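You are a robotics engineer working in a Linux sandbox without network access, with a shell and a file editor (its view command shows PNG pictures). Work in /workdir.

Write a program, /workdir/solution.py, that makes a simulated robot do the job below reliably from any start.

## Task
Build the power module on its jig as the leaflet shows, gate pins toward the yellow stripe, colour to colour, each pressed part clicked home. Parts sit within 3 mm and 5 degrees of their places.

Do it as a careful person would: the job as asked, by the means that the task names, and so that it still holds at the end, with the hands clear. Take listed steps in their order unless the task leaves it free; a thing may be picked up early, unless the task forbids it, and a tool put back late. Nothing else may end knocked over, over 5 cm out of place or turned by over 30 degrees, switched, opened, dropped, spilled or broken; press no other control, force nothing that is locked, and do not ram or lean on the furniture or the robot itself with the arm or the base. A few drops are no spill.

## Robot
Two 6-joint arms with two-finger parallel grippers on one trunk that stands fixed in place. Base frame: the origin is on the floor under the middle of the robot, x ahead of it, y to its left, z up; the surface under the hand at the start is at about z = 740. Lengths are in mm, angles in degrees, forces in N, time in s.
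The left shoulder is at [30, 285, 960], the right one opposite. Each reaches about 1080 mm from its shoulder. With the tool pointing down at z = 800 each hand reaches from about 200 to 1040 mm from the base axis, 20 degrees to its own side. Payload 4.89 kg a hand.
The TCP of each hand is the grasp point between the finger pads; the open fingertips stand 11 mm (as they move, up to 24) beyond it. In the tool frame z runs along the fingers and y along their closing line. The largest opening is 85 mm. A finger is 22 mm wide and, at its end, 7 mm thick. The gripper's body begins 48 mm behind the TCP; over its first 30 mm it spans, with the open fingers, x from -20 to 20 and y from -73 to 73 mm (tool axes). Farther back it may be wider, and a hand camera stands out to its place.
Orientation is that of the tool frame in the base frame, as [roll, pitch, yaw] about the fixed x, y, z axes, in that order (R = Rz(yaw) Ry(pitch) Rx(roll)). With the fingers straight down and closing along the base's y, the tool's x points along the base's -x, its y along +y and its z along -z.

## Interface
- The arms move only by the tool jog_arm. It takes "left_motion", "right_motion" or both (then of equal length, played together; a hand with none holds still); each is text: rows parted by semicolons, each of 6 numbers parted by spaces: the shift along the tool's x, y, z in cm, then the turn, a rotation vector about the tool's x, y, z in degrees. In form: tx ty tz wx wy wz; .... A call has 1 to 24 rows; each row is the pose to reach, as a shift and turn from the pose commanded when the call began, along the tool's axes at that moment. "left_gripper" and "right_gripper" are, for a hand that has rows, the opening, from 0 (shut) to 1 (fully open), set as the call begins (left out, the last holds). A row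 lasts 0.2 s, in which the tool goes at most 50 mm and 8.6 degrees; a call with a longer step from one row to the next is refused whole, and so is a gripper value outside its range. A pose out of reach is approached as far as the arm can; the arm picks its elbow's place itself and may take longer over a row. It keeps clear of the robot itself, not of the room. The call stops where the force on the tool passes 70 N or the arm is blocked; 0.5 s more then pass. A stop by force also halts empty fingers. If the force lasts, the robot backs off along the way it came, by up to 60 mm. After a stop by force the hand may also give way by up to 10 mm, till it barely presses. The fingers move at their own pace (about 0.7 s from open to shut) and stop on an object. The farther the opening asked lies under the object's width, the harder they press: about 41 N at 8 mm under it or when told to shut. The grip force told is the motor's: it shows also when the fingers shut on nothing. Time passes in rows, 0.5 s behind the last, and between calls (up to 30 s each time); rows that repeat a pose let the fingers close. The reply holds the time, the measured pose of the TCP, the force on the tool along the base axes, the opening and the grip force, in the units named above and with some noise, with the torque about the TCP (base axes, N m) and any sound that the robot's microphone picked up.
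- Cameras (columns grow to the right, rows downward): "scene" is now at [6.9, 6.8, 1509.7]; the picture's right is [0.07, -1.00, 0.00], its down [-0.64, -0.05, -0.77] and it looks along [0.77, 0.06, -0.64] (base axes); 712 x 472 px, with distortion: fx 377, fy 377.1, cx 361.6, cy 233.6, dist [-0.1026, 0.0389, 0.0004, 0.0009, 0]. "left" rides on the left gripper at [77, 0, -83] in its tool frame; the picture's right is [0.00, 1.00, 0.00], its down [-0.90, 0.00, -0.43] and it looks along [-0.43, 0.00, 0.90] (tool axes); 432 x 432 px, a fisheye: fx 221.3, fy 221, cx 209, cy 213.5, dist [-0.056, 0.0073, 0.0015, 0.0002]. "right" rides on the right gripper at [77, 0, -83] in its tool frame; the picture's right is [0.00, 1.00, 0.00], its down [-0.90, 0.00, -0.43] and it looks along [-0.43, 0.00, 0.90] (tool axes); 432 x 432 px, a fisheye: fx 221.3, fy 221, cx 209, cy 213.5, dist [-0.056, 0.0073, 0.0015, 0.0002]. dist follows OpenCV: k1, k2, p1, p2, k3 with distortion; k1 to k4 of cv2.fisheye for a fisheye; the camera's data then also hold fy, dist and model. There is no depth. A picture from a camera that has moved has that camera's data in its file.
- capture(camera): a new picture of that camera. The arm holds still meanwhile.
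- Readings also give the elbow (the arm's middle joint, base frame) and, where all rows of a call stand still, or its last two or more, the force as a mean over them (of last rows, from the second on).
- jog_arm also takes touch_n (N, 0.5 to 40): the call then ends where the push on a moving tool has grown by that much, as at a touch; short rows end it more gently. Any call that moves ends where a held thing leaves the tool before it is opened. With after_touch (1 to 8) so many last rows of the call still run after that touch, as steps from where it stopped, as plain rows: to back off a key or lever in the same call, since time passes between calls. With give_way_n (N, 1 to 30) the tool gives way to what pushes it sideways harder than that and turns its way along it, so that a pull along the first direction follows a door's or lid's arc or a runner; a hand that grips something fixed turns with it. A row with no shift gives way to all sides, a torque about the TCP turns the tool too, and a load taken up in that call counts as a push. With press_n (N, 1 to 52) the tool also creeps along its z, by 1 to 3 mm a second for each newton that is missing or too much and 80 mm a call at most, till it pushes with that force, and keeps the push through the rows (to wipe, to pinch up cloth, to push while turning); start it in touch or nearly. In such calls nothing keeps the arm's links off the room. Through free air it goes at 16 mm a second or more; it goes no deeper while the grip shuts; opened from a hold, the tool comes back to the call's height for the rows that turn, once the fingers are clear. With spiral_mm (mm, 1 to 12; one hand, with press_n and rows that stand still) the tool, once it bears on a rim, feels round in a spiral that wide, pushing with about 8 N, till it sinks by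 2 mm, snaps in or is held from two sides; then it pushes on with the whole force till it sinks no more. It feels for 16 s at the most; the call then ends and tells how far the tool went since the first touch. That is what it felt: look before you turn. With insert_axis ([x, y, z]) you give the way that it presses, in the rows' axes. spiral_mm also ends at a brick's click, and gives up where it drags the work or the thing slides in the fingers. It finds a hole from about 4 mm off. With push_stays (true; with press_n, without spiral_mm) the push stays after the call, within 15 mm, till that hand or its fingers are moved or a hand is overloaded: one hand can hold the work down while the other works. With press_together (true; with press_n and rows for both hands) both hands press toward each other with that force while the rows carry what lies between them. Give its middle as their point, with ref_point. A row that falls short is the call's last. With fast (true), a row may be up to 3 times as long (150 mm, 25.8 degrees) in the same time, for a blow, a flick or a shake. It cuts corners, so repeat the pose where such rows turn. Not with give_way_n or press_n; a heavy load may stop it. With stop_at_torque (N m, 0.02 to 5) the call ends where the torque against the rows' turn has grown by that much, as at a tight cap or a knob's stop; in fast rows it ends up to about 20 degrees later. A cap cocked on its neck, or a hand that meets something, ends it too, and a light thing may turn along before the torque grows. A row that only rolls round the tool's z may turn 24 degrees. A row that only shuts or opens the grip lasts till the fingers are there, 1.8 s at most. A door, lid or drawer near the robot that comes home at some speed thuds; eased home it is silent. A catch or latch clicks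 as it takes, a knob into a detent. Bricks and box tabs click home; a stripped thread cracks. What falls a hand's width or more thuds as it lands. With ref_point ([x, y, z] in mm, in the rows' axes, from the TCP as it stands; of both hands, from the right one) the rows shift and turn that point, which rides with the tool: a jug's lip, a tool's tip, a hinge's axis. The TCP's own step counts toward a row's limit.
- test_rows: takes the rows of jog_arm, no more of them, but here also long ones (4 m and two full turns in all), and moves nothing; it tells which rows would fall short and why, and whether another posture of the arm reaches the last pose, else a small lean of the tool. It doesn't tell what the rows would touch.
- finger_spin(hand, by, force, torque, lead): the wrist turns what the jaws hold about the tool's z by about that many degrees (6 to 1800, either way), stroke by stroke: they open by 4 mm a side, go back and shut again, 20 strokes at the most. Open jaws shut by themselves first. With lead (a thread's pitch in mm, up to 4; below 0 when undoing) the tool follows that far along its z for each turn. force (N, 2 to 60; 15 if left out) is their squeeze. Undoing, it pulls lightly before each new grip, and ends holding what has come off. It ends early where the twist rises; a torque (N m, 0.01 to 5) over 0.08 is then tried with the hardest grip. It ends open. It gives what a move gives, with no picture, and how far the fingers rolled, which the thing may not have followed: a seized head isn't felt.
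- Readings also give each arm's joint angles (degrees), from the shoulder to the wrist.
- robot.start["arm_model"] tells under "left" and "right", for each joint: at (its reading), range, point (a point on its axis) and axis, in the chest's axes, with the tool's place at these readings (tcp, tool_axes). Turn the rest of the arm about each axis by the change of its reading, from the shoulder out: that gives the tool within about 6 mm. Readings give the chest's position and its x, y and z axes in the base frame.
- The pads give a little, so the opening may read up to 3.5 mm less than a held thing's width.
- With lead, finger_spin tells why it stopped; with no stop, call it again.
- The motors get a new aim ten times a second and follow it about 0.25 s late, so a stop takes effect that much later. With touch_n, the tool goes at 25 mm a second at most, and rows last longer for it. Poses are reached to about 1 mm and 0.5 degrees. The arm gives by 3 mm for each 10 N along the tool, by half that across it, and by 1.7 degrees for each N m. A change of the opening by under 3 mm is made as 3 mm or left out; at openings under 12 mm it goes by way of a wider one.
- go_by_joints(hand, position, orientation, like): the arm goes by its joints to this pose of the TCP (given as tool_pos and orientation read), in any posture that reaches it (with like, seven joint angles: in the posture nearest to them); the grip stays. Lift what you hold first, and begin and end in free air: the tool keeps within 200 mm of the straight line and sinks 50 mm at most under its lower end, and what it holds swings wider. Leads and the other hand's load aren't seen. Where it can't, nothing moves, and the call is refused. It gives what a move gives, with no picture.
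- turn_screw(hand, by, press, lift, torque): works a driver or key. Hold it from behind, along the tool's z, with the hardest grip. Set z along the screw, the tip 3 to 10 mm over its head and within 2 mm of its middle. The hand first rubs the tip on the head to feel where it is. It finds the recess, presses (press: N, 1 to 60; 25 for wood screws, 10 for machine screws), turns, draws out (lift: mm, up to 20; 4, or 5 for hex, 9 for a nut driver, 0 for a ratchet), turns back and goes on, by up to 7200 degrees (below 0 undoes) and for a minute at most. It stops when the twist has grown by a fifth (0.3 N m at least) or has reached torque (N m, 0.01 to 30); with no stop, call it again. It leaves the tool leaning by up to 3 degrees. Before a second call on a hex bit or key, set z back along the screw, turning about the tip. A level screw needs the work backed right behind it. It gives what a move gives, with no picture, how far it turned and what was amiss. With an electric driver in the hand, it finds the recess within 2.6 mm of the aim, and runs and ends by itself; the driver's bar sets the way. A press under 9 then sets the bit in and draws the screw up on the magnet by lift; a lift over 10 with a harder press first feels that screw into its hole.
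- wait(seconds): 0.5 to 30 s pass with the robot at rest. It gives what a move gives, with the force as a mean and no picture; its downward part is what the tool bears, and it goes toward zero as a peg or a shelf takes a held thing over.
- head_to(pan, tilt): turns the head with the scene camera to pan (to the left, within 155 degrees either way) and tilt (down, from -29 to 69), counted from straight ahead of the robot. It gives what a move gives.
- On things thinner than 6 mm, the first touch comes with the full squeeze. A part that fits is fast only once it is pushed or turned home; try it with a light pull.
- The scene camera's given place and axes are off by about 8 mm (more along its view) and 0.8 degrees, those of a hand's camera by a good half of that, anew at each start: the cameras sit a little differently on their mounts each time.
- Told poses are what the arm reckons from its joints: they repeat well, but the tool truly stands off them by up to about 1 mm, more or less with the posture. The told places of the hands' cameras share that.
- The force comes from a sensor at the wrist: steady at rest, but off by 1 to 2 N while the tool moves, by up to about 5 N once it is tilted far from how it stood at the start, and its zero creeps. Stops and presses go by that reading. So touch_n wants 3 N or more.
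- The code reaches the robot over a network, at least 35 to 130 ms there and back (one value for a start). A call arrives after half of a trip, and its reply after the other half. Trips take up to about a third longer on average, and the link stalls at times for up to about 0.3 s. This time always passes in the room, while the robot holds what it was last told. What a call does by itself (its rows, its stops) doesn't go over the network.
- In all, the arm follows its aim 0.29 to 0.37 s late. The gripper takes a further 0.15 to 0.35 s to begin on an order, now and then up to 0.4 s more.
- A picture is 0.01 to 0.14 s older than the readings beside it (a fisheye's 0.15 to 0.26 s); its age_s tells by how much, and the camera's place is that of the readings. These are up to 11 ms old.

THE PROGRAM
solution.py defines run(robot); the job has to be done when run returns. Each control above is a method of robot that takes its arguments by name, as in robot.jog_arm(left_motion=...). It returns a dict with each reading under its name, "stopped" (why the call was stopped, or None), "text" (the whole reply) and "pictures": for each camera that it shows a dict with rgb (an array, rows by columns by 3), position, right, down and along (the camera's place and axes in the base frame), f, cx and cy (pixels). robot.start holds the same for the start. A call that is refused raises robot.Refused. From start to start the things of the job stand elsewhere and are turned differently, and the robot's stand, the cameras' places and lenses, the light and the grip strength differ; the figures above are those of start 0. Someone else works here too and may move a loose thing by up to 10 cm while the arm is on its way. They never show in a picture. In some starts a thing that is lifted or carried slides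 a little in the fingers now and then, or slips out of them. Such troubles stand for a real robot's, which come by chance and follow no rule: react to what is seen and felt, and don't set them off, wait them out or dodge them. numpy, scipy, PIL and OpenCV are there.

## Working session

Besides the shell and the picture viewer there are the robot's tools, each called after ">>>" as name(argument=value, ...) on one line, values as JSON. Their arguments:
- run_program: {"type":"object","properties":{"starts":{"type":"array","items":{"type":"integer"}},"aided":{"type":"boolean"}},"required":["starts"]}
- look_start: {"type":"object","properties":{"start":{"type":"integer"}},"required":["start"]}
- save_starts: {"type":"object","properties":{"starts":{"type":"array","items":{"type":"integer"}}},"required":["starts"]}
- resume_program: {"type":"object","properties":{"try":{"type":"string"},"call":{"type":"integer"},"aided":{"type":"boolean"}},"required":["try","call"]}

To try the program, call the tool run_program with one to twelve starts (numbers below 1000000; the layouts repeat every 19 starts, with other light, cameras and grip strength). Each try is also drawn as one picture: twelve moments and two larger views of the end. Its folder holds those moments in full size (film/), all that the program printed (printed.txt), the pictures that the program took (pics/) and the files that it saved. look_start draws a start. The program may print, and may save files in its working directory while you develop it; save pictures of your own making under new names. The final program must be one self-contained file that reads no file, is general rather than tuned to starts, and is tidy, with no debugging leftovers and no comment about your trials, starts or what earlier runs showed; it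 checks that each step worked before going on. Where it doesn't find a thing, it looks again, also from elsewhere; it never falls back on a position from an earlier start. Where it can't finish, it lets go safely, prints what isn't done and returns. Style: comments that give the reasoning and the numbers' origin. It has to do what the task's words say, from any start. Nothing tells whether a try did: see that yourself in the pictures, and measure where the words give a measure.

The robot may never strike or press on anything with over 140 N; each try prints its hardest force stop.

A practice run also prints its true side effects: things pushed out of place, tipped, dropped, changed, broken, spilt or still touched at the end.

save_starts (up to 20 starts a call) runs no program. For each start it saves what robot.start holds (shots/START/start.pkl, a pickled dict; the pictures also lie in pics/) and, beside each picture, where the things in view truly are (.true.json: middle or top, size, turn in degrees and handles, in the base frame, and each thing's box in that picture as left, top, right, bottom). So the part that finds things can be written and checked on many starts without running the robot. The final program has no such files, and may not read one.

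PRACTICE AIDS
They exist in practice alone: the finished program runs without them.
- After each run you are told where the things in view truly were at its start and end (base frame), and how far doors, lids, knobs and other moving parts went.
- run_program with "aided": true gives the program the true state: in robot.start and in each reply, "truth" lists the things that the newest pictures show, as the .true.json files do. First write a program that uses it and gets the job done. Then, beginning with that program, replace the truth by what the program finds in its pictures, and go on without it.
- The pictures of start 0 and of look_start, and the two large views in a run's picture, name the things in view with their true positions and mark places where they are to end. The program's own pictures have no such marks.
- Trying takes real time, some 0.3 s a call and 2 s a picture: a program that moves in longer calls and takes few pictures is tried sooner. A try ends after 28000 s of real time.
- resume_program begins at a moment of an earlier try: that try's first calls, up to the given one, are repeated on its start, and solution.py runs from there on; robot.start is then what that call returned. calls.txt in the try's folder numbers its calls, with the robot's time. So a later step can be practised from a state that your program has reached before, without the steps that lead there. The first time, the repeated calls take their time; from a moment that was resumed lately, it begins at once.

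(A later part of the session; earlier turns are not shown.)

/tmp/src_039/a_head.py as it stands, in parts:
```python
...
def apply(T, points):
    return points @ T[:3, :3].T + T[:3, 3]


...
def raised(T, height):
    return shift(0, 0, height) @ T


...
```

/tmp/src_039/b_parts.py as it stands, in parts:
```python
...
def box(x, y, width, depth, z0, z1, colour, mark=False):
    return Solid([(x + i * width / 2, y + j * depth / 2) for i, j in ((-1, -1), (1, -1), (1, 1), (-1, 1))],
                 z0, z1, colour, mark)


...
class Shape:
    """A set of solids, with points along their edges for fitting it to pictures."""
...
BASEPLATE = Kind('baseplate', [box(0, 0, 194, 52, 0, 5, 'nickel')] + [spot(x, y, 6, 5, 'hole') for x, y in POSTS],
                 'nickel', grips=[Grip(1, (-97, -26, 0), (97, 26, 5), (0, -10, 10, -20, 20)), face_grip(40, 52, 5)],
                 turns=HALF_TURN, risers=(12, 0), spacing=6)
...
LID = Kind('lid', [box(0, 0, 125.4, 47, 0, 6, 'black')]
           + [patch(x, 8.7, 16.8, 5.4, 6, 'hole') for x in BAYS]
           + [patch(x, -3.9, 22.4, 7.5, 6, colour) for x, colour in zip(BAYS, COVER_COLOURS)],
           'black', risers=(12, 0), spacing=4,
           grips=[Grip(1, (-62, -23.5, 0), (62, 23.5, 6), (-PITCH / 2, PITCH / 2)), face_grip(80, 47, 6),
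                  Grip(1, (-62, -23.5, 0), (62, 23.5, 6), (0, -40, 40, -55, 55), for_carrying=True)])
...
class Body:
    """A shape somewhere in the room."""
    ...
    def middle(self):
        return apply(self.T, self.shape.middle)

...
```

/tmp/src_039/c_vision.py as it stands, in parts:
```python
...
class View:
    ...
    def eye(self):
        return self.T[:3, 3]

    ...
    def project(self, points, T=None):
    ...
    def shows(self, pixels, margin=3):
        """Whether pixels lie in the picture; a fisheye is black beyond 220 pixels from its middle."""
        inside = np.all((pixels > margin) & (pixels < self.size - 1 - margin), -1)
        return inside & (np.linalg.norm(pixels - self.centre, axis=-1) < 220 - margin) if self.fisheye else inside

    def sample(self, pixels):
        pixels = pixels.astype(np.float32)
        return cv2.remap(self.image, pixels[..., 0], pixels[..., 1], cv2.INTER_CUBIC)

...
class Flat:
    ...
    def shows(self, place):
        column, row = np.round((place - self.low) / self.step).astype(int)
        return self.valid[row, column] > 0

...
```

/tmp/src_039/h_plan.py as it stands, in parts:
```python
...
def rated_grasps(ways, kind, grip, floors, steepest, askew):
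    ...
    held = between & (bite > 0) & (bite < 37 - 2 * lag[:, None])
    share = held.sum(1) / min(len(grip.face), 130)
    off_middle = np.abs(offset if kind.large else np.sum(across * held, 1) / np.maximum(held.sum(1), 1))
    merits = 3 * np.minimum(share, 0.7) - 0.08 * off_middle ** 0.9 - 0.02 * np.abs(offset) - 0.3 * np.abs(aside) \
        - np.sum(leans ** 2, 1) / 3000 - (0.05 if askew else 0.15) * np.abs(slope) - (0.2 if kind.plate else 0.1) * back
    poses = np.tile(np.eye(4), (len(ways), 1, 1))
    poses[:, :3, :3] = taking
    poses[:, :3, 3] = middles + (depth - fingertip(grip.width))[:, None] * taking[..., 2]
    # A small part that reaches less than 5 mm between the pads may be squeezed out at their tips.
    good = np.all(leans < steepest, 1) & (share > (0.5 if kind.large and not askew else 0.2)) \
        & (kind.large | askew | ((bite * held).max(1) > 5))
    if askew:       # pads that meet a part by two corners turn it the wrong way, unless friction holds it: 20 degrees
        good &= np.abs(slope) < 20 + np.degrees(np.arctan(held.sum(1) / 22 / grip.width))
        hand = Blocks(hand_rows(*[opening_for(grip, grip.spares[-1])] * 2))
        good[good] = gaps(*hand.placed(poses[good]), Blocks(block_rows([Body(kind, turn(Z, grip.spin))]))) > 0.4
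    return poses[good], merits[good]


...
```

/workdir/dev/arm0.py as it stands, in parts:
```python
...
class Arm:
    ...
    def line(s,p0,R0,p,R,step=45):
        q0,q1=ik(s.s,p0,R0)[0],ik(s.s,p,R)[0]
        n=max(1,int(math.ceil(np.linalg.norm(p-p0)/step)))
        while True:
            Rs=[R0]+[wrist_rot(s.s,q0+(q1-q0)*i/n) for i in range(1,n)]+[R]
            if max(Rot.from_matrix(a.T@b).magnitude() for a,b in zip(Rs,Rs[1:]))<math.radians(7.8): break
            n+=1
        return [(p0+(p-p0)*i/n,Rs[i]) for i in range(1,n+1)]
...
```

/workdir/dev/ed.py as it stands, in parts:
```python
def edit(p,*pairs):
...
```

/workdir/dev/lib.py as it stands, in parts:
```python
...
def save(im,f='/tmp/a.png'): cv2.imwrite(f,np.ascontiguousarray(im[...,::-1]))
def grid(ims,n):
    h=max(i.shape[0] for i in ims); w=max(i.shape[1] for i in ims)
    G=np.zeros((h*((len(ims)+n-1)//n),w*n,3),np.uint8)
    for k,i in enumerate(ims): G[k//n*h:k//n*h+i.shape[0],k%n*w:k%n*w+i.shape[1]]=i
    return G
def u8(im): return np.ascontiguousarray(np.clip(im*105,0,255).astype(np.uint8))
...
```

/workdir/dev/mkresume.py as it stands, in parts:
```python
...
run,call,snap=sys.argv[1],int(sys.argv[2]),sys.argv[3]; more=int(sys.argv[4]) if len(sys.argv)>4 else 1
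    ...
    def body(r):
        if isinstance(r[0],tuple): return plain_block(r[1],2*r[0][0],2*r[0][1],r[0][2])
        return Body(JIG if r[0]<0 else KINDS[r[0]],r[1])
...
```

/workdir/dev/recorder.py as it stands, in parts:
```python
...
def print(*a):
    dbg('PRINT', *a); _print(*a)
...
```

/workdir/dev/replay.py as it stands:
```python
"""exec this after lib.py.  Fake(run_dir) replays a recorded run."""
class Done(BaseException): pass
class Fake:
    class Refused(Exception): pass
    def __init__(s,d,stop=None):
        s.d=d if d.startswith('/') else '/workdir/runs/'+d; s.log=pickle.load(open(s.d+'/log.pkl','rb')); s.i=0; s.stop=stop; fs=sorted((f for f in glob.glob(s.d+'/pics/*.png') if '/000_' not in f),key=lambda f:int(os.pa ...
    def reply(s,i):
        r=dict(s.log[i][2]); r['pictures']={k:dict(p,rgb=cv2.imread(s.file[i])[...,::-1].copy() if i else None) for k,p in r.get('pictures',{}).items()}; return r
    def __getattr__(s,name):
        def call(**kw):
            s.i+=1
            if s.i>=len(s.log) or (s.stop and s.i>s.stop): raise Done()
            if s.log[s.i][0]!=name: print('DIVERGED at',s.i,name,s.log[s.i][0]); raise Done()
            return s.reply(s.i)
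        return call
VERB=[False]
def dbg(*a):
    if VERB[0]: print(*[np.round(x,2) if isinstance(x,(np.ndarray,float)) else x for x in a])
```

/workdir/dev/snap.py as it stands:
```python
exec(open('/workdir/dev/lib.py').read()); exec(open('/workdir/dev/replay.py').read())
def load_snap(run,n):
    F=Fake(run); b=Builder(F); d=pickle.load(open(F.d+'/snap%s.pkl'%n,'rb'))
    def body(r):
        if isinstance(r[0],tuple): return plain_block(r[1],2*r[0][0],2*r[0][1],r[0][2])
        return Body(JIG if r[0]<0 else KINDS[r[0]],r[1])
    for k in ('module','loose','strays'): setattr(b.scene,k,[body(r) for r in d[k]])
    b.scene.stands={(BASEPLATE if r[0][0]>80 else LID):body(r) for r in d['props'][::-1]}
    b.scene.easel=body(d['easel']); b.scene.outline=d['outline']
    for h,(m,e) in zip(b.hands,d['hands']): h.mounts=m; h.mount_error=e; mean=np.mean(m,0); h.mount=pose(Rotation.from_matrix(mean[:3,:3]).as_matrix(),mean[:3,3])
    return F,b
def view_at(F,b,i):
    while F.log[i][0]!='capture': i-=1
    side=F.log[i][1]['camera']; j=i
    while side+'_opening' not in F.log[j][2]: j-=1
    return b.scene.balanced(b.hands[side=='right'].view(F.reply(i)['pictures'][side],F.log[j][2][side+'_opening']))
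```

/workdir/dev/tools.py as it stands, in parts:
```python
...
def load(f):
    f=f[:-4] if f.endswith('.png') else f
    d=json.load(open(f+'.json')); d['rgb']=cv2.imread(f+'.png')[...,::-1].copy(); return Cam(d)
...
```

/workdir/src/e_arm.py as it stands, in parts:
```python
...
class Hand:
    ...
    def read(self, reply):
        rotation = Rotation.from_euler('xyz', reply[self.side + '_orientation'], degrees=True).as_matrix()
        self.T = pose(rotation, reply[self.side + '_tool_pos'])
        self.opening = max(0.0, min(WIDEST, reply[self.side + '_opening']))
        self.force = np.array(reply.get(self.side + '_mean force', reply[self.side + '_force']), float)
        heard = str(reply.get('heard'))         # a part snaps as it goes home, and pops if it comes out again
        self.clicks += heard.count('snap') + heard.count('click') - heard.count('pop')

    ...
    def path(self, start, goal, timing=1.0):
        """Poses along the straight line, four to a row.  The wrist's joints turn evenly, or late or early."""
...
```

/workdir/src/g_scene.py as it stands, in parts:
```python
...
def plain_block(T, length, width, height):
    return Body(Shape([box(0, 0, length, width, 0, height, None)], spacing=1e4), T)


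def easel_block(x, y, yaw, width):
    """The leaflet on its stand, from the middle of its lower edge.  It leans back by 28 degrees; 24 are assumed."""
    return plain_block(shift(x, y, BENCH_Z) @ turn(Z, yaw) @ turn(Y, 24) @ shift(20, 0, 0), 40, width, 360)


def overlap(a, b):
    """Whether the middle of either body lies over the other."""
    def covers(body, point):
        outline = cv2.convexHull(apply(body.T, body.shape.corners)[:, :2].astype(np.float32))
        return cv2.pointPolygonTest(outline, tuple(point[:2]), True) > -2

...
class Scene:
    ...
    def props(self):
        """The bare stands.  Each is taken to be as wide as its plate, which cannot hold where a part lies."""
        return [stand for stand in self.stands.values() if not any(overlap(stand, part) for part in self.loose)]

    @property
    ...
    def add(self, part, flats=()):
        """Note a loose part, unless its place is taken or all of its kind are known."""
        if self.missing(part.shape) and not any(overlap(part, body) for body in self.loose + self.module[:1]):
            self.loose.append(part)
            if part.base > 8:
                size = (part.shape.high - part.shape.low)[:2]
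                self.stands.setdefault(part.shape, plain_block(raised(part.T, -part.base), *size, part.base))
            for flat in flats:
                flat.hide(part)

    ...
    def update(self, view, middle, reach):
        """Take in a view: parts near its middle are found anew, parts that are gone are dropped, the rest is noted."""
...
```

View /tmp/a.png

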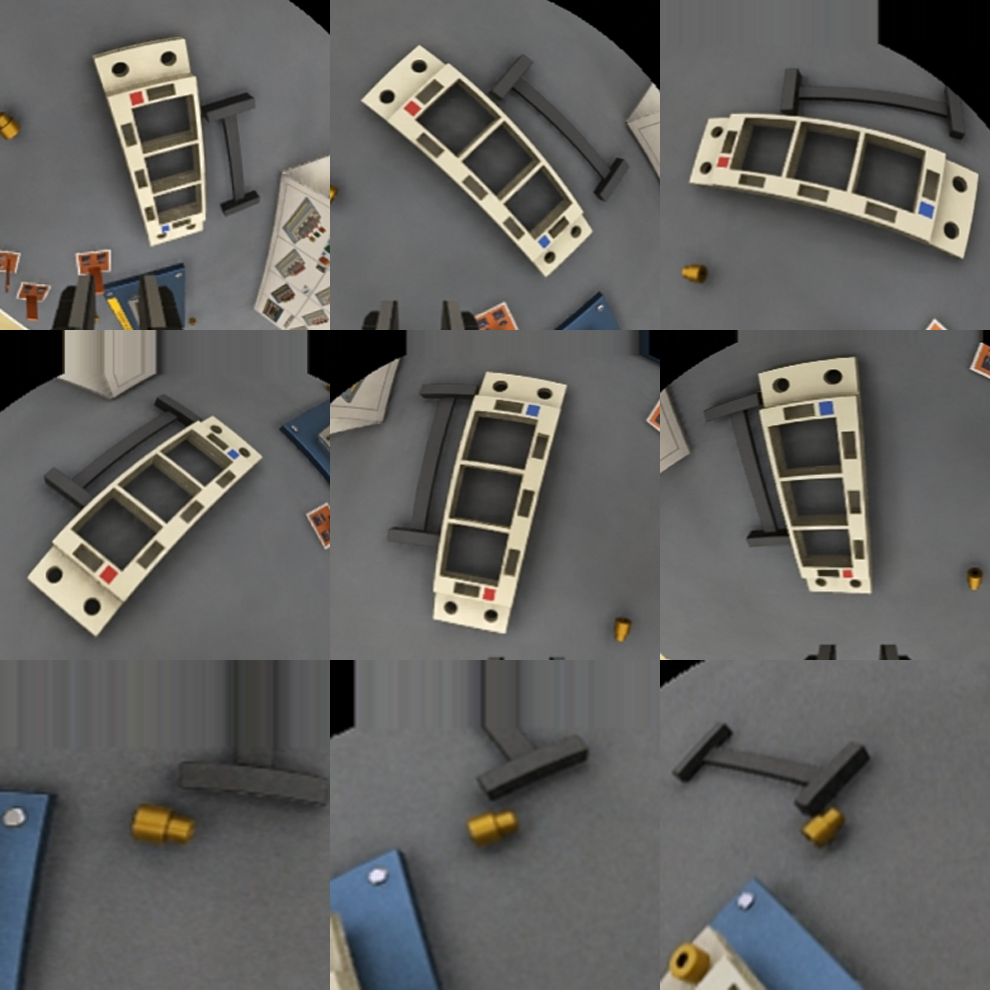

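```bash
cd /workdir; ls runs/039_start113; grep -i -n -E "rest|stand" runs/039_start113/*.txt | grep -v dbg | cut -c1-260 | head; python - <<'P'
import json,glob
for s in range(0,19):
    seen={}
    for f in glob.glob(f'shots/{s}/pics/*.true.json'):
        d=json.load(open(f))
        L=d if isinstance(d,list) else d.get('things',d)
        for t in L:
            seen[t['name']]=t
    if s==0: print(list(seen))
    for n,t in seen.items():
        if any(w in n for w in ('rest','stand','baseplate','lid')): print(s,{k:v for k,v in t.items() if k!='box'})
P
```

```text
calls.txt
dbg.txt
film
film.png
log.pkl
pics
printed.txt
snap0.pkl
snap1.pkl
snap10.pkl
snap11.pkl
snap12.pkl
snap13.pkl
snap14.pkl
snap15.pkl
snap16.pkl
snap17.pkl
snap18.pkl
snap2.pkl
snap3.pkl
snap4.pkl
snap5.pkl
snap6.pkl
snap7.pkl
snap8.pkl
snap9.pkl
snapL104.pkl
snapL121.pkl
snapL137.pkl
snapL546.pkl
solution.py
['module baseplate', 'case frame', 'die substrate', 'corner bushing', 'gate pin header', 'red supply terminal', 'blue supply terminal', 'module lid', 'orange lug cover', 'green lug cover']
0 {'name': 'module baseplate', 'centre': [913.0, 289.0, 754.0], 'size': [194.0, 52.0, 5.0], 'yaw': -87.0, 'tilt': 0, 'foot_top_z': [752.0, 757.0]}
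0 {'name': 'module lid', 'centre': [890.0, -351.0, 755.0], 'size': [125.0, 47.0, 6.0], 'yaw': -126.0, 'tilt': 0, 'foot_top_z': [752.0, 758.0]}
1 {'name': 'module baseplate', 'centre': [917.0, 311.0, 754.0], 'size': [194.0, 52.0, 5.0], 'yaw': -88.0, 'tilt': 0, 'foot_top_z': [752.0, 757.0]}
1 {'name': 'module lid', 'centre': [871.0, -328.0, 755.0], 'size': [125.0, 47.0, 6.0], 'yaw': -91.0, 'tilt': 0, 'foot_top_z': [752.0, 758.0]}
2 {'name': 'module baseplate', 'centre': [944.0, 327.0, 754.0], 'size': [194.0, 52.0, 5.0], 'yaw': -119.0, 'tilt': 0, 'foot_top_z': [752.0, 757.0]}
2 {'name': 'module lid', 'centre': [916.0, -257.0, 755.0], 'size': [125.0, 47.0, 6.0], 'yaw': -102.0, 'tilt': 0, 'foot_top_z': [752.0, 758.0]}
3 {'name': 'module baseplate', 'centre': [917.0, 354.0, 754.0], 'size': [194.0, 52.0, 5.0], 'yaw': -89.0, 'tilt': 0, 'foot_top_z': [752.0, 757.0]}
3 {'name': 'module lid', 'centre': [943.0, -193.0, 755.0], 'size': [125.0, 47.0, 6.0], 'yaw': -97.0, 'tilt': 0, 'foot_top_z': [752.0, 758.0]}
4 {'name': 'module baseplate', 'centre': [903.0, 242.0, 754.0], 'size': [194.0, 52.0, 5.0], 'yaw': -96.0, 'tilt': 0, 'foot_top_z': [752.0, 757.0]}
4 {'name': 'module lid', 'centre': [937.0, -335.0, 755.0], 'size': [125.0, 47.0, 6.0], 'yaw': -66.0, 'tilt': 0, 'foot_top_z': [752.0, 758.0]}
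5 {'name': 'module baseplate', 'centre': [873.0, 336.0, 754.0], 'size': [194.0, 52.0, 5.0], 'yaw': -88.0, 'tilt': 0, 'foot_top_z': [752.0, 757.0]}
5 {'name': 'module lid', 'centre': [863.0, -282.0, 755.0], 'size': [125.0, 47.0, 6.0], 'yaw': -85.0, 'tilt': 0, 'foot_top_z': [752.0, 758.0]}
6 {'name': 'module baseplate', 'centre': [901.0, 368.0, 754.0], 'size': [194.0, 52.0, 5.0], 'yaw': -107.0, 'tilt': 0, 'foot_top_z': [752.0, 757.0]}
6 {'name': 'module lid', 'centre': [909.0, -65.0, 755.0], 'size': [125.0, 47.0, 6.0], 'yaw': -95.0, 'tilt': 0, 'foot_top_z': [752.0, 758.0]}
7 {'name': 'module baseplate', 'centre': [943.0, 335.0, 754.0], 'size': [194.0, 52.0, 5.0], 'yaw': -92.0, 'tilt': 0, 'foot_top_z': [752.0, 757.0]}
7 {'name': 'module lid', 'centre': [957.0, -199.0, 755.0], 'size': [125.0, 47.0, 6.0], 'yaw': -121.0, 'tilt': 0, 'foot_top_z': [752.0, 758.0]}
8 {'name': 'module baseplate', 'centre': [915.0, 438.0, 754.0], 'size': [194.0, 52.0, 5.0], 'yaw': -91.0, 'tilt': 0, 'foot_top_z': [752.0, 757.0]}
8 {'name': 'module lid', 'centre': [907.0, -202.0, 755.0], 'size': [125.0, 47.0, 6.0], 'yaw': -87.0, 'tilt': 0, 'foot_top_z': [752.0, 758.0]}
9 {'name': 'module baseplate', 'centre': [928.0, 373.0, 754.0], 'size': [194.0, 52.0, 5.0], 'yaw': -61.0, 'tilt': 0, 'foot_top_z': [752.0, 757.0]}
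9 {'name': 'module lid', 'centre': [926.0, -215.0, 755.0], 'size': [125.0, 47.0, 6.0], 'yaw': -92.0, 'tilt': 0, 'foot_top_z': [752.0, 758.0]}
10 {'name': 'module baseplate', 'centre': [957.0, 349.0, 754.0], 'size': [194.0, 52.0, 5.0], 'yaw': -97.0, 'tilt': 0, 'foot_top_z': [752.0, 757.0]}
10 {'name': 'module lid', 'centre': [1007.0, -254.0, 755.0], 'size': [125.0, 47.0, 6.0], 'yaw': -101.0, 'tilt': 0, 'foot_top_z': [752.0, 758.0]}
11 {'name': 'module baseplate', 'centre': [902.0, 272.0, 754.0], 'size': [194.0, 52.0, 5.0], 'yaw': -106.0, 'tilt': 0, 'foot_top_z': [752.0, 757.0]}
11 {'name': 'module lid', 'centre': [907.0, -295.0, 755.0], 'size': [125.0, 47.0, 6.0], 'yaw': -107.0, 'tilt': 0, 'foot_top_z': [752.0, 758.0]}
12 {'name': 'module baseplate', 'centre': [971.0, 393.0, 754.0], 'size': [194.0, 52.0, 5.0], 'yaw': -103.0, 'tilt': 0, 'foot_top_z': [752.0, 757.0]}
12 {'name': 'module lid', 'centre': [982.0, -152.0, 755.0], 'size': [125.0, 47.0, 6.0], 'yaw': -76.0, 'tilt': 0, 'foot_top_z': [752.0, 758.0]}
13 {'name': 'module baseplate', 'centre': [918.0, 299.0, 754.0], 'size': [194.0, 52.0, 5.0], 'yaw': -99.0, 'tilt': 0, 'foot_top_z': [752.0, 757.0]}
13 {'name': 'module lid', 'centre': [867.0, -232.0, 755.0], 'size': [125.0, 47.0, 6.0], 'yaw': -50.0, 'tilt': 0, 'foot_top_z': [752.0, 758.0]}
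14 {'name': 'module baseplate', 'centre': [917.0, 386.0, 754.0], 'size': [194.0, 52.0, 5.0], 'yaw': -76.0, 'tilt': 0, 'foot_top_z': [752.0, 757.0]}
14 {'name': 'module lid', 'centre': [939.0, -233.0, 755.0], 'size': [125.0, 47.0, 6.0], 'yaw': -89.0, 'tilt': 0, 'foot_top_z': [752.0, 758.0]}
15 {'name': 'module baseplate', 'centre': [935.0, 269.0, 754.0], 'size': [194.0, 52.0, 5.0], 'yaw': -90.0, 'tilt': 0, 'foot_top_z': [752.0, 757.0]}
15 {'name': 'module lid', 'centre': [837.0, -348.0, 755.0], 'size': [125.0, 47.0, 6.0], 'yaw': -111.0, 'tilt': 0, 'foot_top_z': [752.0, 758.0]}
16 {'name': 'module baseplate', 'centre': [922.0, 350.0, 754.0], 'size': [194.0, 52.0, 5.0], 'yaw': -77.0, 'tilt': 0, 'foot_top_z': [752.0, 757.0]}
16 {'name': 'module lid', 'centre': [924.0, -128.0, 755.0], 'size': [125.0, 47.0, 6.0], 'yaw': -94.0, 'tilt': 0, 'foot_top_z': [752.0, 758.0]}
17 {'name': 'module baseplate', 'centre': [930.0, 376.0, 754.0], 'size': [194.0, 52.0, 5.0], 'yaw': -88.0, 'tilt': 0, 'foot_top_z': [752.0, 757.0]}
17 {'name': 'module lid', 'centre': [998.0, -205.0, 755.0], 'size': [125.0, 47.0, 6.0], 'yaw': -73.0, 'tilt': 0, 'foot_top_z': [752.0, 758.0]}
18 {'name': 'module baseplate', 'centre': [982.0, 324.0, 754.0], 'size': [194.0, 52.0, 5.0], 'yaw': -80.0, 'tilt': 0, 'foot_top_z': [752.0, 757.0]}
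18 {'name': 'module lid', 'centre': [894.0, -188.0, 755.0], 'size': [125.0, 47.0, 6.0], 'yaw': -84.0, 'tilt': 0, 'foot_top_z': [752.0, 758.0]}
```

```bash
cd /workdir; cat /tmp/sv.py; cat dev/planreg.py; cat dev/m2.py; cat dev/lib.py | head -80
```

```text
exec(open('/workdir/dev/snap.py').read())
def surveys(run):
    for l in open('/workdir/runs/%s/dbg.txt'%run):
        m=re.match(r'\[(\d+) \d+s\] survey (\d+) (\d+) \[(.*)\] (\d+)',l)
        if m: yield int(m[1]),KINDS[int(m[2])],int(m[3]),np.array(m[4].split(),float),int(m[5])
def survey_views(run,call,n):
    F,b=load_snap(run,'L%d'%call); caps=[i for i,l in enumerate(F.log[:call+1]) if l[0]=='capture'][-n:]
    return F,b,[view_at(F,b,i) for i in caps]
if __name__=='__main__':
  for run in sys.argv[1:]:
    run,_,only=run.partition(':')
    for call,kind,n,mid,reach in surveys(run):
        if only and str(call) not in only.split(','): continue
        F,b,views=survey_views(run,call,n); t=time.time(); out=[]
        globals()['dbg']=lambda *a: out.append(a)
        p=b.scene.locate(kind,views,mid,reach)
        print(run[4:],call,out[0][2][:4],p and (descr(p),p.askew),'%.0fs'%(time.time()-t),flush=True)
import sys
exec(open('/workdir/dev/snap.py').read().replace("open('/workdir/dev/lib.py').read()","open('/workdir/dev/lib.py').read().replace('/workdir/src',sys.argv[1])"))
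for run in sorted(os.path.basename(d) for d in glob.glob('/workdir/runs/025*')):
    for n in range(19):
        F,b=load_snap(run,n); parts=[x for x in b.scene.loose if x.shape is SEATS[n].kind]
        if not parts: continue
        try: p,m=b.plan(parts,SEATS[n]); G=p.T@m.grasp; print(run[9:],n,m.hand.side,m.grip and m.grip.width,m.final,G[:3,3].round(0)+0,G[:3,2].round(1)+0,m.target[:3,3].round(-1)+0,'%.1f'%m.merit,flush=True)
        except Setback: print(run,n,'NONE')
def extra(r): return [l for l in r['text'].split('\n') if not l.startswith(('time','left_','right_','chest','head pan','left joints','right joints'))]
def snapshot(b, n):
    sc = b.scene; ref = lambda x: (KINDS.index(x.shape) if x.shape in KINDS else -1, x.T) if isinstance(x.shape, Kind) else (tuple(x.shape.high), x.T)
    _pk.dump(dict(n=n, call=len(_REC.log) - 1, hands=[(h.mounts, h.mount_error) for h in b.hands], outline=sc.outline,
        **{k: [ref(x) for x in getattr(sc, k)] for k in ('module', 'loose', 'props', 'strays')}, easel=ref(sc.easel)), open('snap%s.pkl' % n, 'wb'))
_fit_part, _locate = Builder.fit_part, Scene.locate
_B = []
def _fp(b, seat):
    n = SEATS.index(seat); _B[:] = [b, n]
    if n == 0: dbg('missing', [k.name for k in KINDS if b.scene.missing(k)])
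    snapshot(b, n); dbg('=====', n, seat.kind.name); _fit_part(b, seat)
def _lo(sc, kind, views, middle, reach, *a):
    n = len(_REC.log) - 1; snapshot(_B[0], 'L%d' % n); dbg('survey', KINDS.index(kind), len(views), middle, reach)
    return _locate(sc, kind, views, middle, reach, *a)
Builder.fit_part, Scene.locate = _fp, _lo
import re,glob,os,pickle,json,time,sys
for _f in sorted(glob.glob('/workdir/src/*.py')): exec(compile(open(_f).read(),_f,'exec'))
np.set_printoptions(precision=2,suppress=True,linewidth=170)
def loadpic(f):
    f=f[:-4] if f.endswith('.png') else f
    d=json.load(open(f+'.json')); d['rgb']=cv2.imread(f+'.png')[...,::-1].copy(); return d
def save(im,f='/tmp/a.png'): cv2.imwrite(f,np.ascontiguousarray(im[...,::-1]))
def grid(ims,n):
    h=max(i.shape[0] for i in ims); w=max(i.shape[1] for i in ims)
    G=np.zeros((h*((len(ims)+n-1)//n),w*n,3),np.uint8)
    for k,i in enumerate(ims): G[k//n*h:k//n*h+i.shape[0],k%n*w:k%n*w+i.shape[1]]=i
    return G
def u8(im): return np.ascontiguousarray(np.clip(im*105,0,255).astype(np.uint8))
def overlay(view,bodies,others=(),centre=None,half=None,size=400,text='',reach=1.5):
    px=view.project(apply(bodies[0].T,bodies[0].shape.corners))
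    c=(px.min(0)+px.max(0))/2 if centre is None else centre
    h=max(np.ptp(px,axis=0).max()*.7,25) if half is None else half
    k=size/2/h; M=np.array([[k,0,size/2-k*c[0]],[0,k,size/2-k*c[1]]])
    im=u8(cv2.warpAffine(view.image,M,(size,size),flags=cv2.INTER_CUBIC))
    for b in bodies:
        e=Edges(view,b,[o for o in list(others)+list(bodies) if o is not b],reach); p=view.project(apply(b.T,e.points))@M[:,:2].T+M[:,2]
        for q,w,er in zip(p,e.weights,e.errors(b.T)): cv2.circle(im,(int(q[0]*16),int(q[1]*16)),20,(0,255,0) if w>0 and abs(er)<1 else (255,0,255),-1,cv2.LINE_AA,4)
    cv2.putText(im,text,(3,15),0,.5,(255,255,0),1,cv2.LINE_AA); return im
def yaw_of(T):
    a=T[:3,0] if abs(T[2,0])<.7 else -T[:3,2]
    return math.degrees(math.atan2(a[1],a[0]))
def descr(b): return '%s %s yaw %.1f up %s'%(getattr(b.shape,'name','?'),b.middle.round(2),yaw_of(b.T),b.T[2,:3].round(2))
```

```bash
cd /workdir; cat dev/snap.py; cat > /tmp/st.py <<'P'
exec(open('/workdir/dev/snap.py').read())
def rect(v,T,z,k=2.0):
    x,y=np.meshgrid(np.arange(-110,110,1/k),np.arange(-50,50,1/k))
    P=apply(T,np.stack([x,y,0*x+z],-1)); im=u8(v.sample(v.project(P))*1.5)
    for X_ in range(-100,101,20): cv2.line(im,(int((X_+110)*k),0),(int((X_+110)*k),6),(255,255,0))
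    for Y_ in range(-40,41,20): cv2.line(im,(0,int((Y_+50)*k)),(6,int((Y_+50)*k)),(255,255,0))
    return im
ims=[]
for run in ['039_start111','039_start113','039_start112','039_start116','039_start120']:
    F,b0=load_snap(run,0)
    F,b=load_snap(run,18)
    for kind,n in ((BASEPLATE,1),(LID,15)):
        T=raised([p for p in b0.scene.loose if p.shape is kind][0].T,-12)
        c0=pickle.load(open(f'runs/{run}/snap{n}.pkl','rb'))['call']
        caps=[i for i,l in enumerate(F.log) if l[0]=='capture' and i>c0]
        best=None
        for i in caps:
            v=view_at(F,b,i); d=np.linalg.norm(v.eye[:2]-T[:2,3])+0.3*(v.eye[2]-740)
            if v.shows(v.project(apply(T,np.array([[-60,0,0],[60,0,0.]]))),30).all() and (best is None or d<best[0]): best=(d,v)
        ims.append(rect(best[1],T,12) if best else np.zeros((200,440,3),np.uint8))
save(grid(ims,2))
P
time python /tmp/st.py
```

```text
exec(open('/workdir/dev/lib.py').read()); exec(open('/workdir/dev/replay.py').read())
def load_snap(run,n):
    F=Fake(run); b=Builder(F); d=pickle.load(open(F.d+'/snap%s.pkl'%n,'rb'))
    def body(r):
        if isinstance(r[0],tuple): return plain_block(r[1],2*r[0][0],2*r[0][1],r[0][2])
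        return Body(JIG if r[0]<0 else KINDS[r[0]],r[1])
    for k in ('module','loose','strays'): setattr(b.scene,k,[body(r) for r in d[k]])
    b.scene.stands={(BASEPLATE if r[0][0]>80 else LID):body(r) for r in d['props'][::-1]}
    b.scene.easel=body(d['easel']); b.scene.outline=d['outline']
    for h,(m,e) in zip(b.hands,d['hands']): h.mounts=m; h.mount_error=e; mean=np.mean(m,0); h.mount=pose(Rotation.from_matrix(mean[:3,:3]).as_matrix(),mean[:3,3])
    return F,b
def view_at(F,b,i):
    while F.log[i][0]!='capture': i-=1
    side=F.log[i][1]['camera']; j=i
    while side+'_opening' not in F.log[j][2]: j-=1
    return b.scene.balanced(b.hands[side=='right'].view(F.reply(i)['pictures'][side],F.log[j][2][side+'_opening']))
real	0m8.081s
user	0m7.566s
sys	0m0.355s
```

View /tmp/a.png

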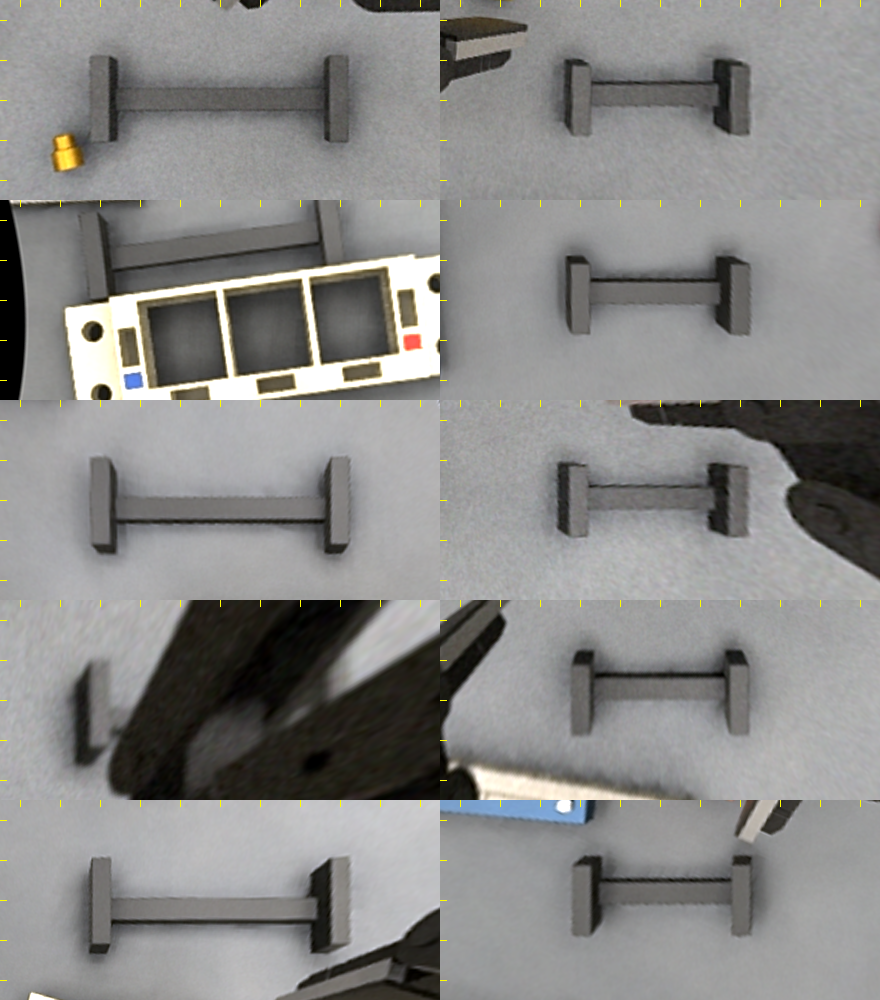

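```bash
cd /workdir; grep -n "stands\|props" src/*.py dev/*.py | cut -c1-170; cat dev/ed.py; python - <<'P'
exec(open('dev/ed.py').read())
edit('src/g_scene.py',
('''def easel_block(''','''def stand_under(plate):
    """A stand is an H of two rails and a low bar.  Its sizes go with the plate's, and have 2 mm to spare all round."""
    length, width, _ = plate.shape.high - plate.shape.low
    rails = [box(side * 0.315 * length, 0, 14, width - 7, 0, plate.base, None) for side in (-1, 1)]
    return Body(Shape([*rails, box(0, 0, 0.63 * length, 16, 0, 4, None)], spacing=1e4), raised(plate.T, -plate.base))


def easel_block('''),
('''        """The bare stands.  Each is taken to be as wide as its plate, which cannot hold where a part lies."""
        return [stand for stand in self.stands.values() if not any(overlap(stand, part) for part in self.loose)]
''','''        """The stands that no large part covers."""
        return [stand for stand in self.stands.values()
                if not any(part.shape.large and overlap(stand, part) for part in self.loose)]
'''),
('''                size = (part.shape.high - part.shape.low)[:2]
                self.stands.setdefault(part.shape, plain_block(raised(part.T, -part.base), *size, part.base))
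''','''                self.stands.setdefault(part.shape, stand_under(part))
'''))
edit('src/h_plan.py',
('''    # A small part that reaches less than 5 mm between the pads may be squeezed out at their tips.
    good = np.all(leans < steepest, 1) & (share > (0.5 if''','''    # A part may be squeezed out at the pads' tips unless it reaches 5 mm between them, or 3.5 mm on their whole breadth.
    good = np.all(leans < steepest, 1) & (share > (0.55 if'''))
edit('dev/snap.py',
("    b.scene.stands={(BASEPLATE if r[0][0]>80 else LID):body(r) for r in d['props'][::-1]}\n",
"    kd=lambda r:BASEPLATE if r[0][0]>65 else LID\n    b.scene.stands={kd(r):stand_under(Body(kd(r),raised(r[1],12))) if 'stand_under' in globals() else body(r) for r in d['props'][::-1]}\n"))
P
awk 'length>120' src/*.py | grep -v dbg; cat dev/mkresume.py; ls runs | cut -c1-3 | uniq -c | tail -20; nproc
```

```text
src/a_head.py:6:measured anew; the part is put in by feel, and pressed with the shut fingertips till it clicks and stands at its
src/a_head.py:93:    """The direction on the bench of a pose's x, or of its z if the x stands upright."""
src/b_parts.py:99:    """A kind of part, modelled as it stands in the module: origin under its middle, x along the module."""
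src/b_parts.py:113:        self.risers = risers        # heights above the bench at which it may be found: the stands are 12 mm high
src/e_arm.py:177:        leeway = min(0, self.posture(start[None])[1][0] - 2)        # an arm that stands at a limit may leave it
src/g_scene.py:41:        self.stands = {}            # for a kind of plate, the stand on which it was first seen
src/g_scene.py:48:    def props(self):
src/g_scene.py:49:        """The bare stands.  Each is taken to be as wide as its plate, which cannot hold where a part lies."""
src/g_scene.py:50:        return [stand for stand in self.stands.values() if not any(overlap(stand, part) for part in self.loose)]
src/g_scene.py:54:        return self.module + self.loose + self.props
src/g_scene.py:143:                self.stands.setdefault(part.shape, plain_block(raised(part.T, -part.base), *size, part.base))
src/g_scene.py:167:                 .expect(self.props + self.module + self.loose) for view in views]
src/g_scene.py:235:                    # From above, its top shines as light as its shadow: only its edges tell where it stands.
src/g_scene.py:244:        for body in self.loose + self.props:
src/h_plan.py:137:        self.occupied = scene.obstacles(without=part, also=scene.stands.values())
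dev/g1.py:5:        fl=Flat(v,p,half,1.0+kind.large,[sc.easel]).expect(sc.props+sc.module+sc.loose)
dev/m2.py:5:        **{k: [ref(x) for x in getattr(sc, k)] for k in ('module', 'loose', 'props', 'strays')}, easel=ref(sc.easel)), open('snap%s.pkl' % n, 'wb'))
dev/mkresume.py:17:    b.scene.stands={(BASEPLATE if r[0][0]>80 else LID):body(r) for r in d['props'][::-1]}
dev/snap.py:8:    b.scene.stands={(BASEPLATE if r[0][0]>80 else LID):body(r) for r in d['props'][::-1]}
dev/sweep.py:4:    F,b=load_snap(run,0); sc=b.scene; old=sc.loose; sc.loose=[]; sc.stands={}
def edit(p,*pairs):
    p='/workdir/'+p; s=open(p).read()
    for a,b in pairs:
        if isinstance(a,tuple):
            i=s.index(a[0]); j=s.index(a[1],i) if a[1] else len(s); s=s[:i]+b+s[j:]
        else:
            assert s.count(a)==1,(p,a,s.count(a)); s=s.replace(a,b)
    open(p,'w').write(s)
    # A part may be squeezed out at the pads' tips unless it reaches 5 mm between them, or 3.5 mm on their whole breadth.
                        lean_of(move.target @ move.grasp), 'to', move.target[:3, 3], 'merit', move.merit, len(planner.known))
"""mkresume.py RUN CALL SNAP [seats]: builds solution.py that goes on after CALL with the scene of SNAP."""
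import sys,pickle,base64,os,re
run,call,snap=sys.argv[1],int(sys.argv[2]),sys.argv[3]; more=int(sys.argv[4]) if len(sys.argv)>4 else 1
d='/workdir/runs/'+run; log=pickle.load(open(d+'/log.pkl','rb')); s=pickle.load(open(d+'/snap%s.pkl'%snap,'rb'))
last={side:[l[2] for l in log[:call+1] if side+'_tool_pos' in l[2]][-1] for side in('left','right')}
side='left' if 'left_motion' in log[call][1] else 'right'
blob=base64.b64encode(pickle.dumps((log[0][2],last,s,side if snap[0]=='L' else None,more))).decode()
open('/tmp/resume_main.py','w').write('''
def run(robot):
    import base64
    start,last,d,side,more=_pk.loads(base64.b64decode("%s"))
    robot.start=start; robot.log[0]=('start',{},start); b=Builder(robot)
    def body(r):
        if isinstance(r[0],tuple): return plain_block(r[1],2*r[0][0],2*r[0][1],r[0][2])
        return Body(JIG if r[0]<0 else KINDS[r[0]],r[1])
    for k in ('module','loose','strays'): setattr(b.scene,k,[body(r) for r in d[k]])
    b.scene.stands={(BASEPLATE if r[0][0]>80 else LID):body(r) for r in d['props'][::-1]}
    b.scene.easel=body(d['easel']); b.scene.outline=d['outline']
    for h,(m,e) in zip(b.hands,d['hands']):
        h.mounts=m; h.mount_error=e; mean=np.mean(m,0); h.mount=pose(Rotation.from_matrix(mean[:3,:3]).as_matrix(),mean[:3,3])
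        h.read(last[h.side]); h.aim=h.T
        if h.side==side: b.scene.hints.append(h.T[:3,3].copy())
    try:
        for seat in SEATS[len(d['module'])-1:][:more]: b.fit_part(seat)
        print('ok')
    except DeadEnd as e: print('dead end',e)
'''%blob)
os.system('cd /workdir; dev/build.sh dev/m2.py /tmp/resume_main.py')
      1 020
      1 021
      1 022
      1 023
     10 024
     11 025
     10 026
      1 027
      1 028
      1 029
      1 030
      1 031
      1 032
      1 033
      1 034
      1 035
      1 036
     11 037
      1 038
     10 039
2
```

```bash
cd /workdir; python - <<'P'
exec(open('dev/ed.py').read())
edit('src/h_plan.py',
('''    # A part may be squeezed out at the pads' tips unless it reaches 5 mm between them, or 3.5 mm on their whole breadth.''',
'''    # A small part may be squeezed out unless it reaches 5 mm between the pads; a large one needs 3.5 mm all along them.'''))
edit('dev/mkresume.py',
("    b.scene.stands={(BASEPLATE if r[0][0]>80 else LID):body(r) for r in d['props'][::-1]}\n",
"    kd=lambda r:BASEPLATE if r[0][0]>65 else LID\n    b.scene.stands={kd(r):stand_under(Body(kd(r),raised(r[1],12))) for r in d['props'][::-1]}\n"))
P
awk 'length>120' src/*.py | grep -v -e dbg -e "'merit'"
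(python dev/planreg.py /tmp/src_039 > /tmp/reg_old.txt 2>&1 &) ; time python dev/planreg.py /workdir/src > /tmp/reg_new.txt 2>&1; sleep 20; wc -l /tmp/reg_*.txt; diff /tmp/reg_old.txt /tmp/reg_new.txt
```

```text
  209 /tmp/reg_new.txt
  209 /tmp/reg_old.txt
  418 total
6c6
< 23 5 left 13.8 False [877. 117. 766.] [ 0.  0. -1.] [760. 120. 750.] 4.7
---
> 23 5 left 13.8 False [877. 117. 766.] [ 0.  0. -1.] [760. 120. 750.] 4.8
76c76
< 29 18 right 11.0 True [ 952. -238.  767.] [ 0.  0. -1.] [850.  50. 790.] -0.0
---
> 29 18 right 11.0 True [ 952. -281.  767.] [ 0.  0. -1.] [850.  50. 790.] 0.0
113c113
< 32 17 right 22.0 False [ 764. -221.  765.] [-0.6  0.3 -0.7] [ 760. -160.  740.] 2.1
---
> 32 17 right 22.0 False [ 764. -221.  765.] [-0.6  0.3 -0.7] [ 760. -180.  740.] 2.1
130c130
< 33 15 right 19.0 False [ 960. -145.  767.] [ 0.1  0.3 -1. ] [ 770. -140.  750.] 3.4
---
> 33 15 right 22.0 False [ 955. -140.  767.] [ 0.3 -0.1 -1. ] [ 760. -130.  750.] 4.1
real	1m0.982s
user	0m59.242s
sys	0m0.840s
```

```bash
cd /workdir; sed "s#glob.glob('/workdir/runs/025\*')#glob.glob('/workdir/runs/03[79]*')+glob.glob('/workdir/runs/026*')#; s#        F,b=load_snap(run,n); parts#        if not os.path.exists('runs/%s/snap%d.pkl'%(run,n)): continue\n        F,b=load_snap(run,n); parts#" dev/planreg.py > /tmp/planreg2.py
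(python /tmp/planreg2.py /tmp/src_039 > /tmp/reg_old.txt 2>&1 &) ; time python /tmp/planreg2.py /workdir/src > /tmp/reg_new.txt 2>&1; sleep 25; wc -l /tmp/reg_*.txt; diff /tmp/reg_old.txt /tmp/reg_new.txt; grep NONE /tmp/reg_new.txt
```

```text
  291 /tmp/reg_new.txt
  291 /tmp/reg_old.txt
  582 total
24c24
< 42 4 left 13.8 False [878. 118. 766.] [ 0.  0. -1.] [760. 130. 750.] 5.0
---
> 42 4 left 13.8 False [878. 118. 766.] [ 0.  0. -1.] [760. 130. 750.] 5.1
56c56
< 43 18 right 11.0 False [1022. -237.  770.] [ 0.2  0.2 -0.9] [ 750. -170.  740.] 2.0
---
> 43 18 right 11.0 False [1022. -237.  770.] [ 0.2  0.2 -0.9] [ 760. -170.  740.] 2.0
151c151
< 100 18 right 11.0 False [1023. -237.  770.] [ 0.2  0.2 -0.9] [ 750. -170.  740.] 2.0
---
> 100 18 right 11.0 False [1023. -237.  770.] [ 0.2  0.2 -0.9] [ 760. -170.  740.] 2.0
166c166
< 101 14 right 47.0 False [910. -69. 768.] [ 0.   0.4 -0.9] [710. 320. 740.] 0.8
---
> 101 14 right 47.0 False [910. -71. 768.] [ 0.   0.5 -0.9] [750. 330. 740.] 0.5
246c246
< 105 18 right 11.0 True [ 951. -237.  767.] [ 0.  0. -1.] [850.  50. 790.] 0.1
---
> 105 18 right 11.0 True [ 951. -279.  767.] [ 0.  0. -1.] [850.  50. 790.] 0.1
real	1m11.097s
user	1m9.492s
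sys	0m0.498s
```

```bash
cd /workdir; tail -3 /tmp/reg_new.txt; sed -i "s#glob.glob('/workdir/runs/03\[79\]\*')+glob.glob('/workdir/runs/026\*')#glob.glob('/workdir/runs/039*')+glob.glob('/workdir/runs/037_start109')+glob.glob('/workdir/runs/037_start110')#" /tmp/planreg2.py
(python /tmp/planreg2.py /tmp/src_039 > /tmp/reg_old.txt 2>&1 &) ; time python /tmp/planreg2.py /workdir/src > /tmp/reg_new.txt 2>&1; sleep 15; wc -l /tmp/reg_*.txt; diff /tmp/reg_old.txt /tmp/reg_new.txt; grep NONE /tmp/reg_new.txt; sed -n 98,106p runs/039_start113/calls.txt | cut -c1-100;  sed -n 235,243p runs/039_start111/calls.txt | cut -c1-100
```

```text
  File "<string>", line 3, in load_snap
  File "<string>", line 6, in __init__
FileNotFoundError: [Errno 2] No such file or directory: '/workdir/runs/037_start108/log.pkl'
  228 /tmp/reg_new.txt
  228 /tmp/reg_old.txt
  456 total
16c16
< 109 15 right 19.0 False [ 960. -143.  767.] [ 0.   0.3 -1. ] [ 770. -140.  750.] 3.4
---
> 109 15 right 22.0 False [ 955. -138.  767.] [ 0.3  0.  -1. ] [ 760. -130.  750.] 4.1
35c35
< 110 15 right 22.0 False [ 754. -418.  763.] [-0.6 -0.6 -0.5] [ 760. -300.  740.] 2.4
---
> 110 15 right 22.0 False [ 754. -418.  763.] [-0.6 -0.6 -0.5] [ 760. -330.  740.] 2.4
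175c175
< 118 3 left 13.8 False [877. 118. 766.] [ 0.  0. -1.] [700. -10. 750.] 4.6
---
> 118 3 left 13.8 False [877. 118. 766.] [ 0.  0. -1.] [700. -10. 750.] 4.7
209c209
< 119 18 right 11.0 False [1023. -238.  770.] [ 0.2  0.2 -0.9] [ 750. -170.  740.] 2.0
---
> 119 18 right 11.0 False [1023. -238.  770.] [ 0.2  0.2 -0.9] [ 760. -170.  740.] 2.0
224c224
< 120 14 right 47.0 False [909. -70. 768.] [ 0.   0.4 -0.9] [710. 320. 740.] 0.9
---
> 120 14 right 47.0 False [908. -72. 768.] [ 0.   0.5 -0.9] [750. 330. 740.] 0.5
039_start113 14 NONE
98 203.7 s jog_arm
99 205.7 s jog_arm
100 205.8 s capture
101 208.1 s jog_arm
102 208.1 s capture
103 210.4 s jog_arm
104 210.4 s capture
105 229.2 s jog_arm
106 232.1 s jog_arm
235 460.5 s jog_arm
236 463.4 s jog_arm
237 463.5 s capture
238 465.8 s jog_arm
239 465.9 s capture
240 468.2 s jog_arm
241 468.2 s capture
242 482.3 s jog_arm
243 484.6 s jog_arm
real	1m6.666s
user	1m4.077s
sys	0m0.644s
```

```bash
cd /workdir; cat > /tmp/strays.py <<'P'
import sys
exec(open('/workdir/dev/snap.py').read().replace("open('/workdir/dev/lib.py').read()","open('/workdir/dev/lib.py').read().replace('/workdir/src',sys.argv[1])"))
for run in sorted(os.path.basename(d) for d in glob.glob('/workdir/runs/039*')):
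    for n in (1,2,4,9,12,15,17,18):
        F,b=load_snap(run,n); c0=pickle.load(open(f'runs/{run}/snap{n}.pkl','rb'))['call']
        i=[i for i,l in enumerate(F.log) if l[0]=='capture' and i>c0][0]
        v=view_at(F,b,i); sc=b.scene; sc.strays=[]; before=len(sc.loose)
        sc.update(v,v.eye,150)
        print(run[9:],n,len(sc.loose)-before,[(s.middle[:2].round(-1).tolist(),(2*s.shape.high[:2]).round(-1).tolist()) for s in sc.strays],flush=True)
P
(python /tmp/strays.py /tmp/src_039 > /tmp/s_old.txt 2>&1 &) ; time python /tmp/strays.py /workdir/src > /tmp/s_new.txt 2>&1; sleep 10; wc -l /tmp/s_*.txt; diff /tmp/s_old.txt /tmp/s_new.txt | cut -c1-200; grep -v ' 0 \[\]' /tmp/s_new.txt | cut -c1-200; python dev/mkresume.py 039_start113 104 L104 1
```

```text
  80 /tmp/s_new.txt
  80 /tmp/s_old.txt
 160 total
116 12 0 [([900.0, -230.0], [50.0, 10.0])]
119 18 0 [([1140.0, -130.0], [50.0, 20.0])]
2227 solution.py
real	1m3.877s
user	0m58.226s
sys	0m0.346s
```

>>> resume_program(try="039_start113", call=104)

```text
start 113: the program ran to its end; ended at 347 s after 65 calls; force stops 0; side effects: none; picture: runs/040_start113/film.png
truly, at the start (base frame, mm): module baseplate middle [982.0, 324.0, 754.0], turned -80.0 degrees; case frame middle [884.0, 387.0, 749.0], turned -88.0 degrees; die substrate middle [822.0, 227.0, 758.0], turned 166.0 degrees; die substrate middle [731.0, 198.0, 758.0], turned 140.0 degrees; die substrate middle [728.0, 275.0, 758.0], turned -126.0 degrees; corner bushing middle [811.0, 416.0, 747.0], turned 12.0 degrees; corner bushing middle [944.0, -61.0, 747.0], turned -172.0 degrees; corner bushing middle [712.0, 32.0, 747.0], turned 126.0 degrees; corner bushing middle [778.0, 85.0, 747.0], turned -110.0 degrees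; gate pin header middle [736.0, 104.0, 743.0], turned -51.0 degrees; gate pin header middle [810.0, -236.0, 743.0], turned 177.0 degrees; gate pin header middle [767.0, -222.0, 743.0], turned 93.0 degrees; red supply terminal middle [724.0, -100.0, 759.0], turned -54.0 degrees; blue supply terminal middle [825.0, -79.0, 759.0], turned -70.0 degrees; module lid middle [894.0, -188.0, 755.0], turned -84.0 degrees; orange lug cover middle [799.0, -292.0, 745.0], turned -71.0 degrees
truly, at the end (base frame, mm): module baseplate middle [870.0, 50.0, 760.0], turned 90.0 degrees; case frame middle [869.0, 51.0, 770.0], turned -90.0 degrees; die substrate middle [822.0, 227.0, 758.0], turned 166.0 degrees; die substrate middle [731.0, 198.0, 758.0], turned 140.0 degrees; die substrate middle [728.0, 275.0, 758.0], turned -126.0 degrees; corner bushing middle [944.0, -61.0, 747.0], turned -172.0 degrees; corner bushing middle [712.0, 32.0, 747.0], turned 126.0 degrees; corner bushing middle [778.0, 85.0, 747.0], turned -110.0 degrees; gate pin header middle [736.0, 104.0, 743.0], turned -51.0 degrees; gate pin header middle [810.0, -236.0, 743.0], turned 177.0 degrees; gate pin header middle [767.0, -222.0, 743.0], turned 93.0 degrees; red supply terminal middle [724.0, -100.0, 759.0], turned -54.0 degrees; blue supply terminal middle [825.0, -79.0, 759.0], turned -70.0 degrees; module lid middle [894.0, -188.0, 755.0], turned -84.0 degrees; orange lug cover middle [799.0, -292.0, 745.0], turned -71.0 degrees; green lug cover middle [703.0, -310.0, 745.0], turned 64.0 degrees
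ok
```

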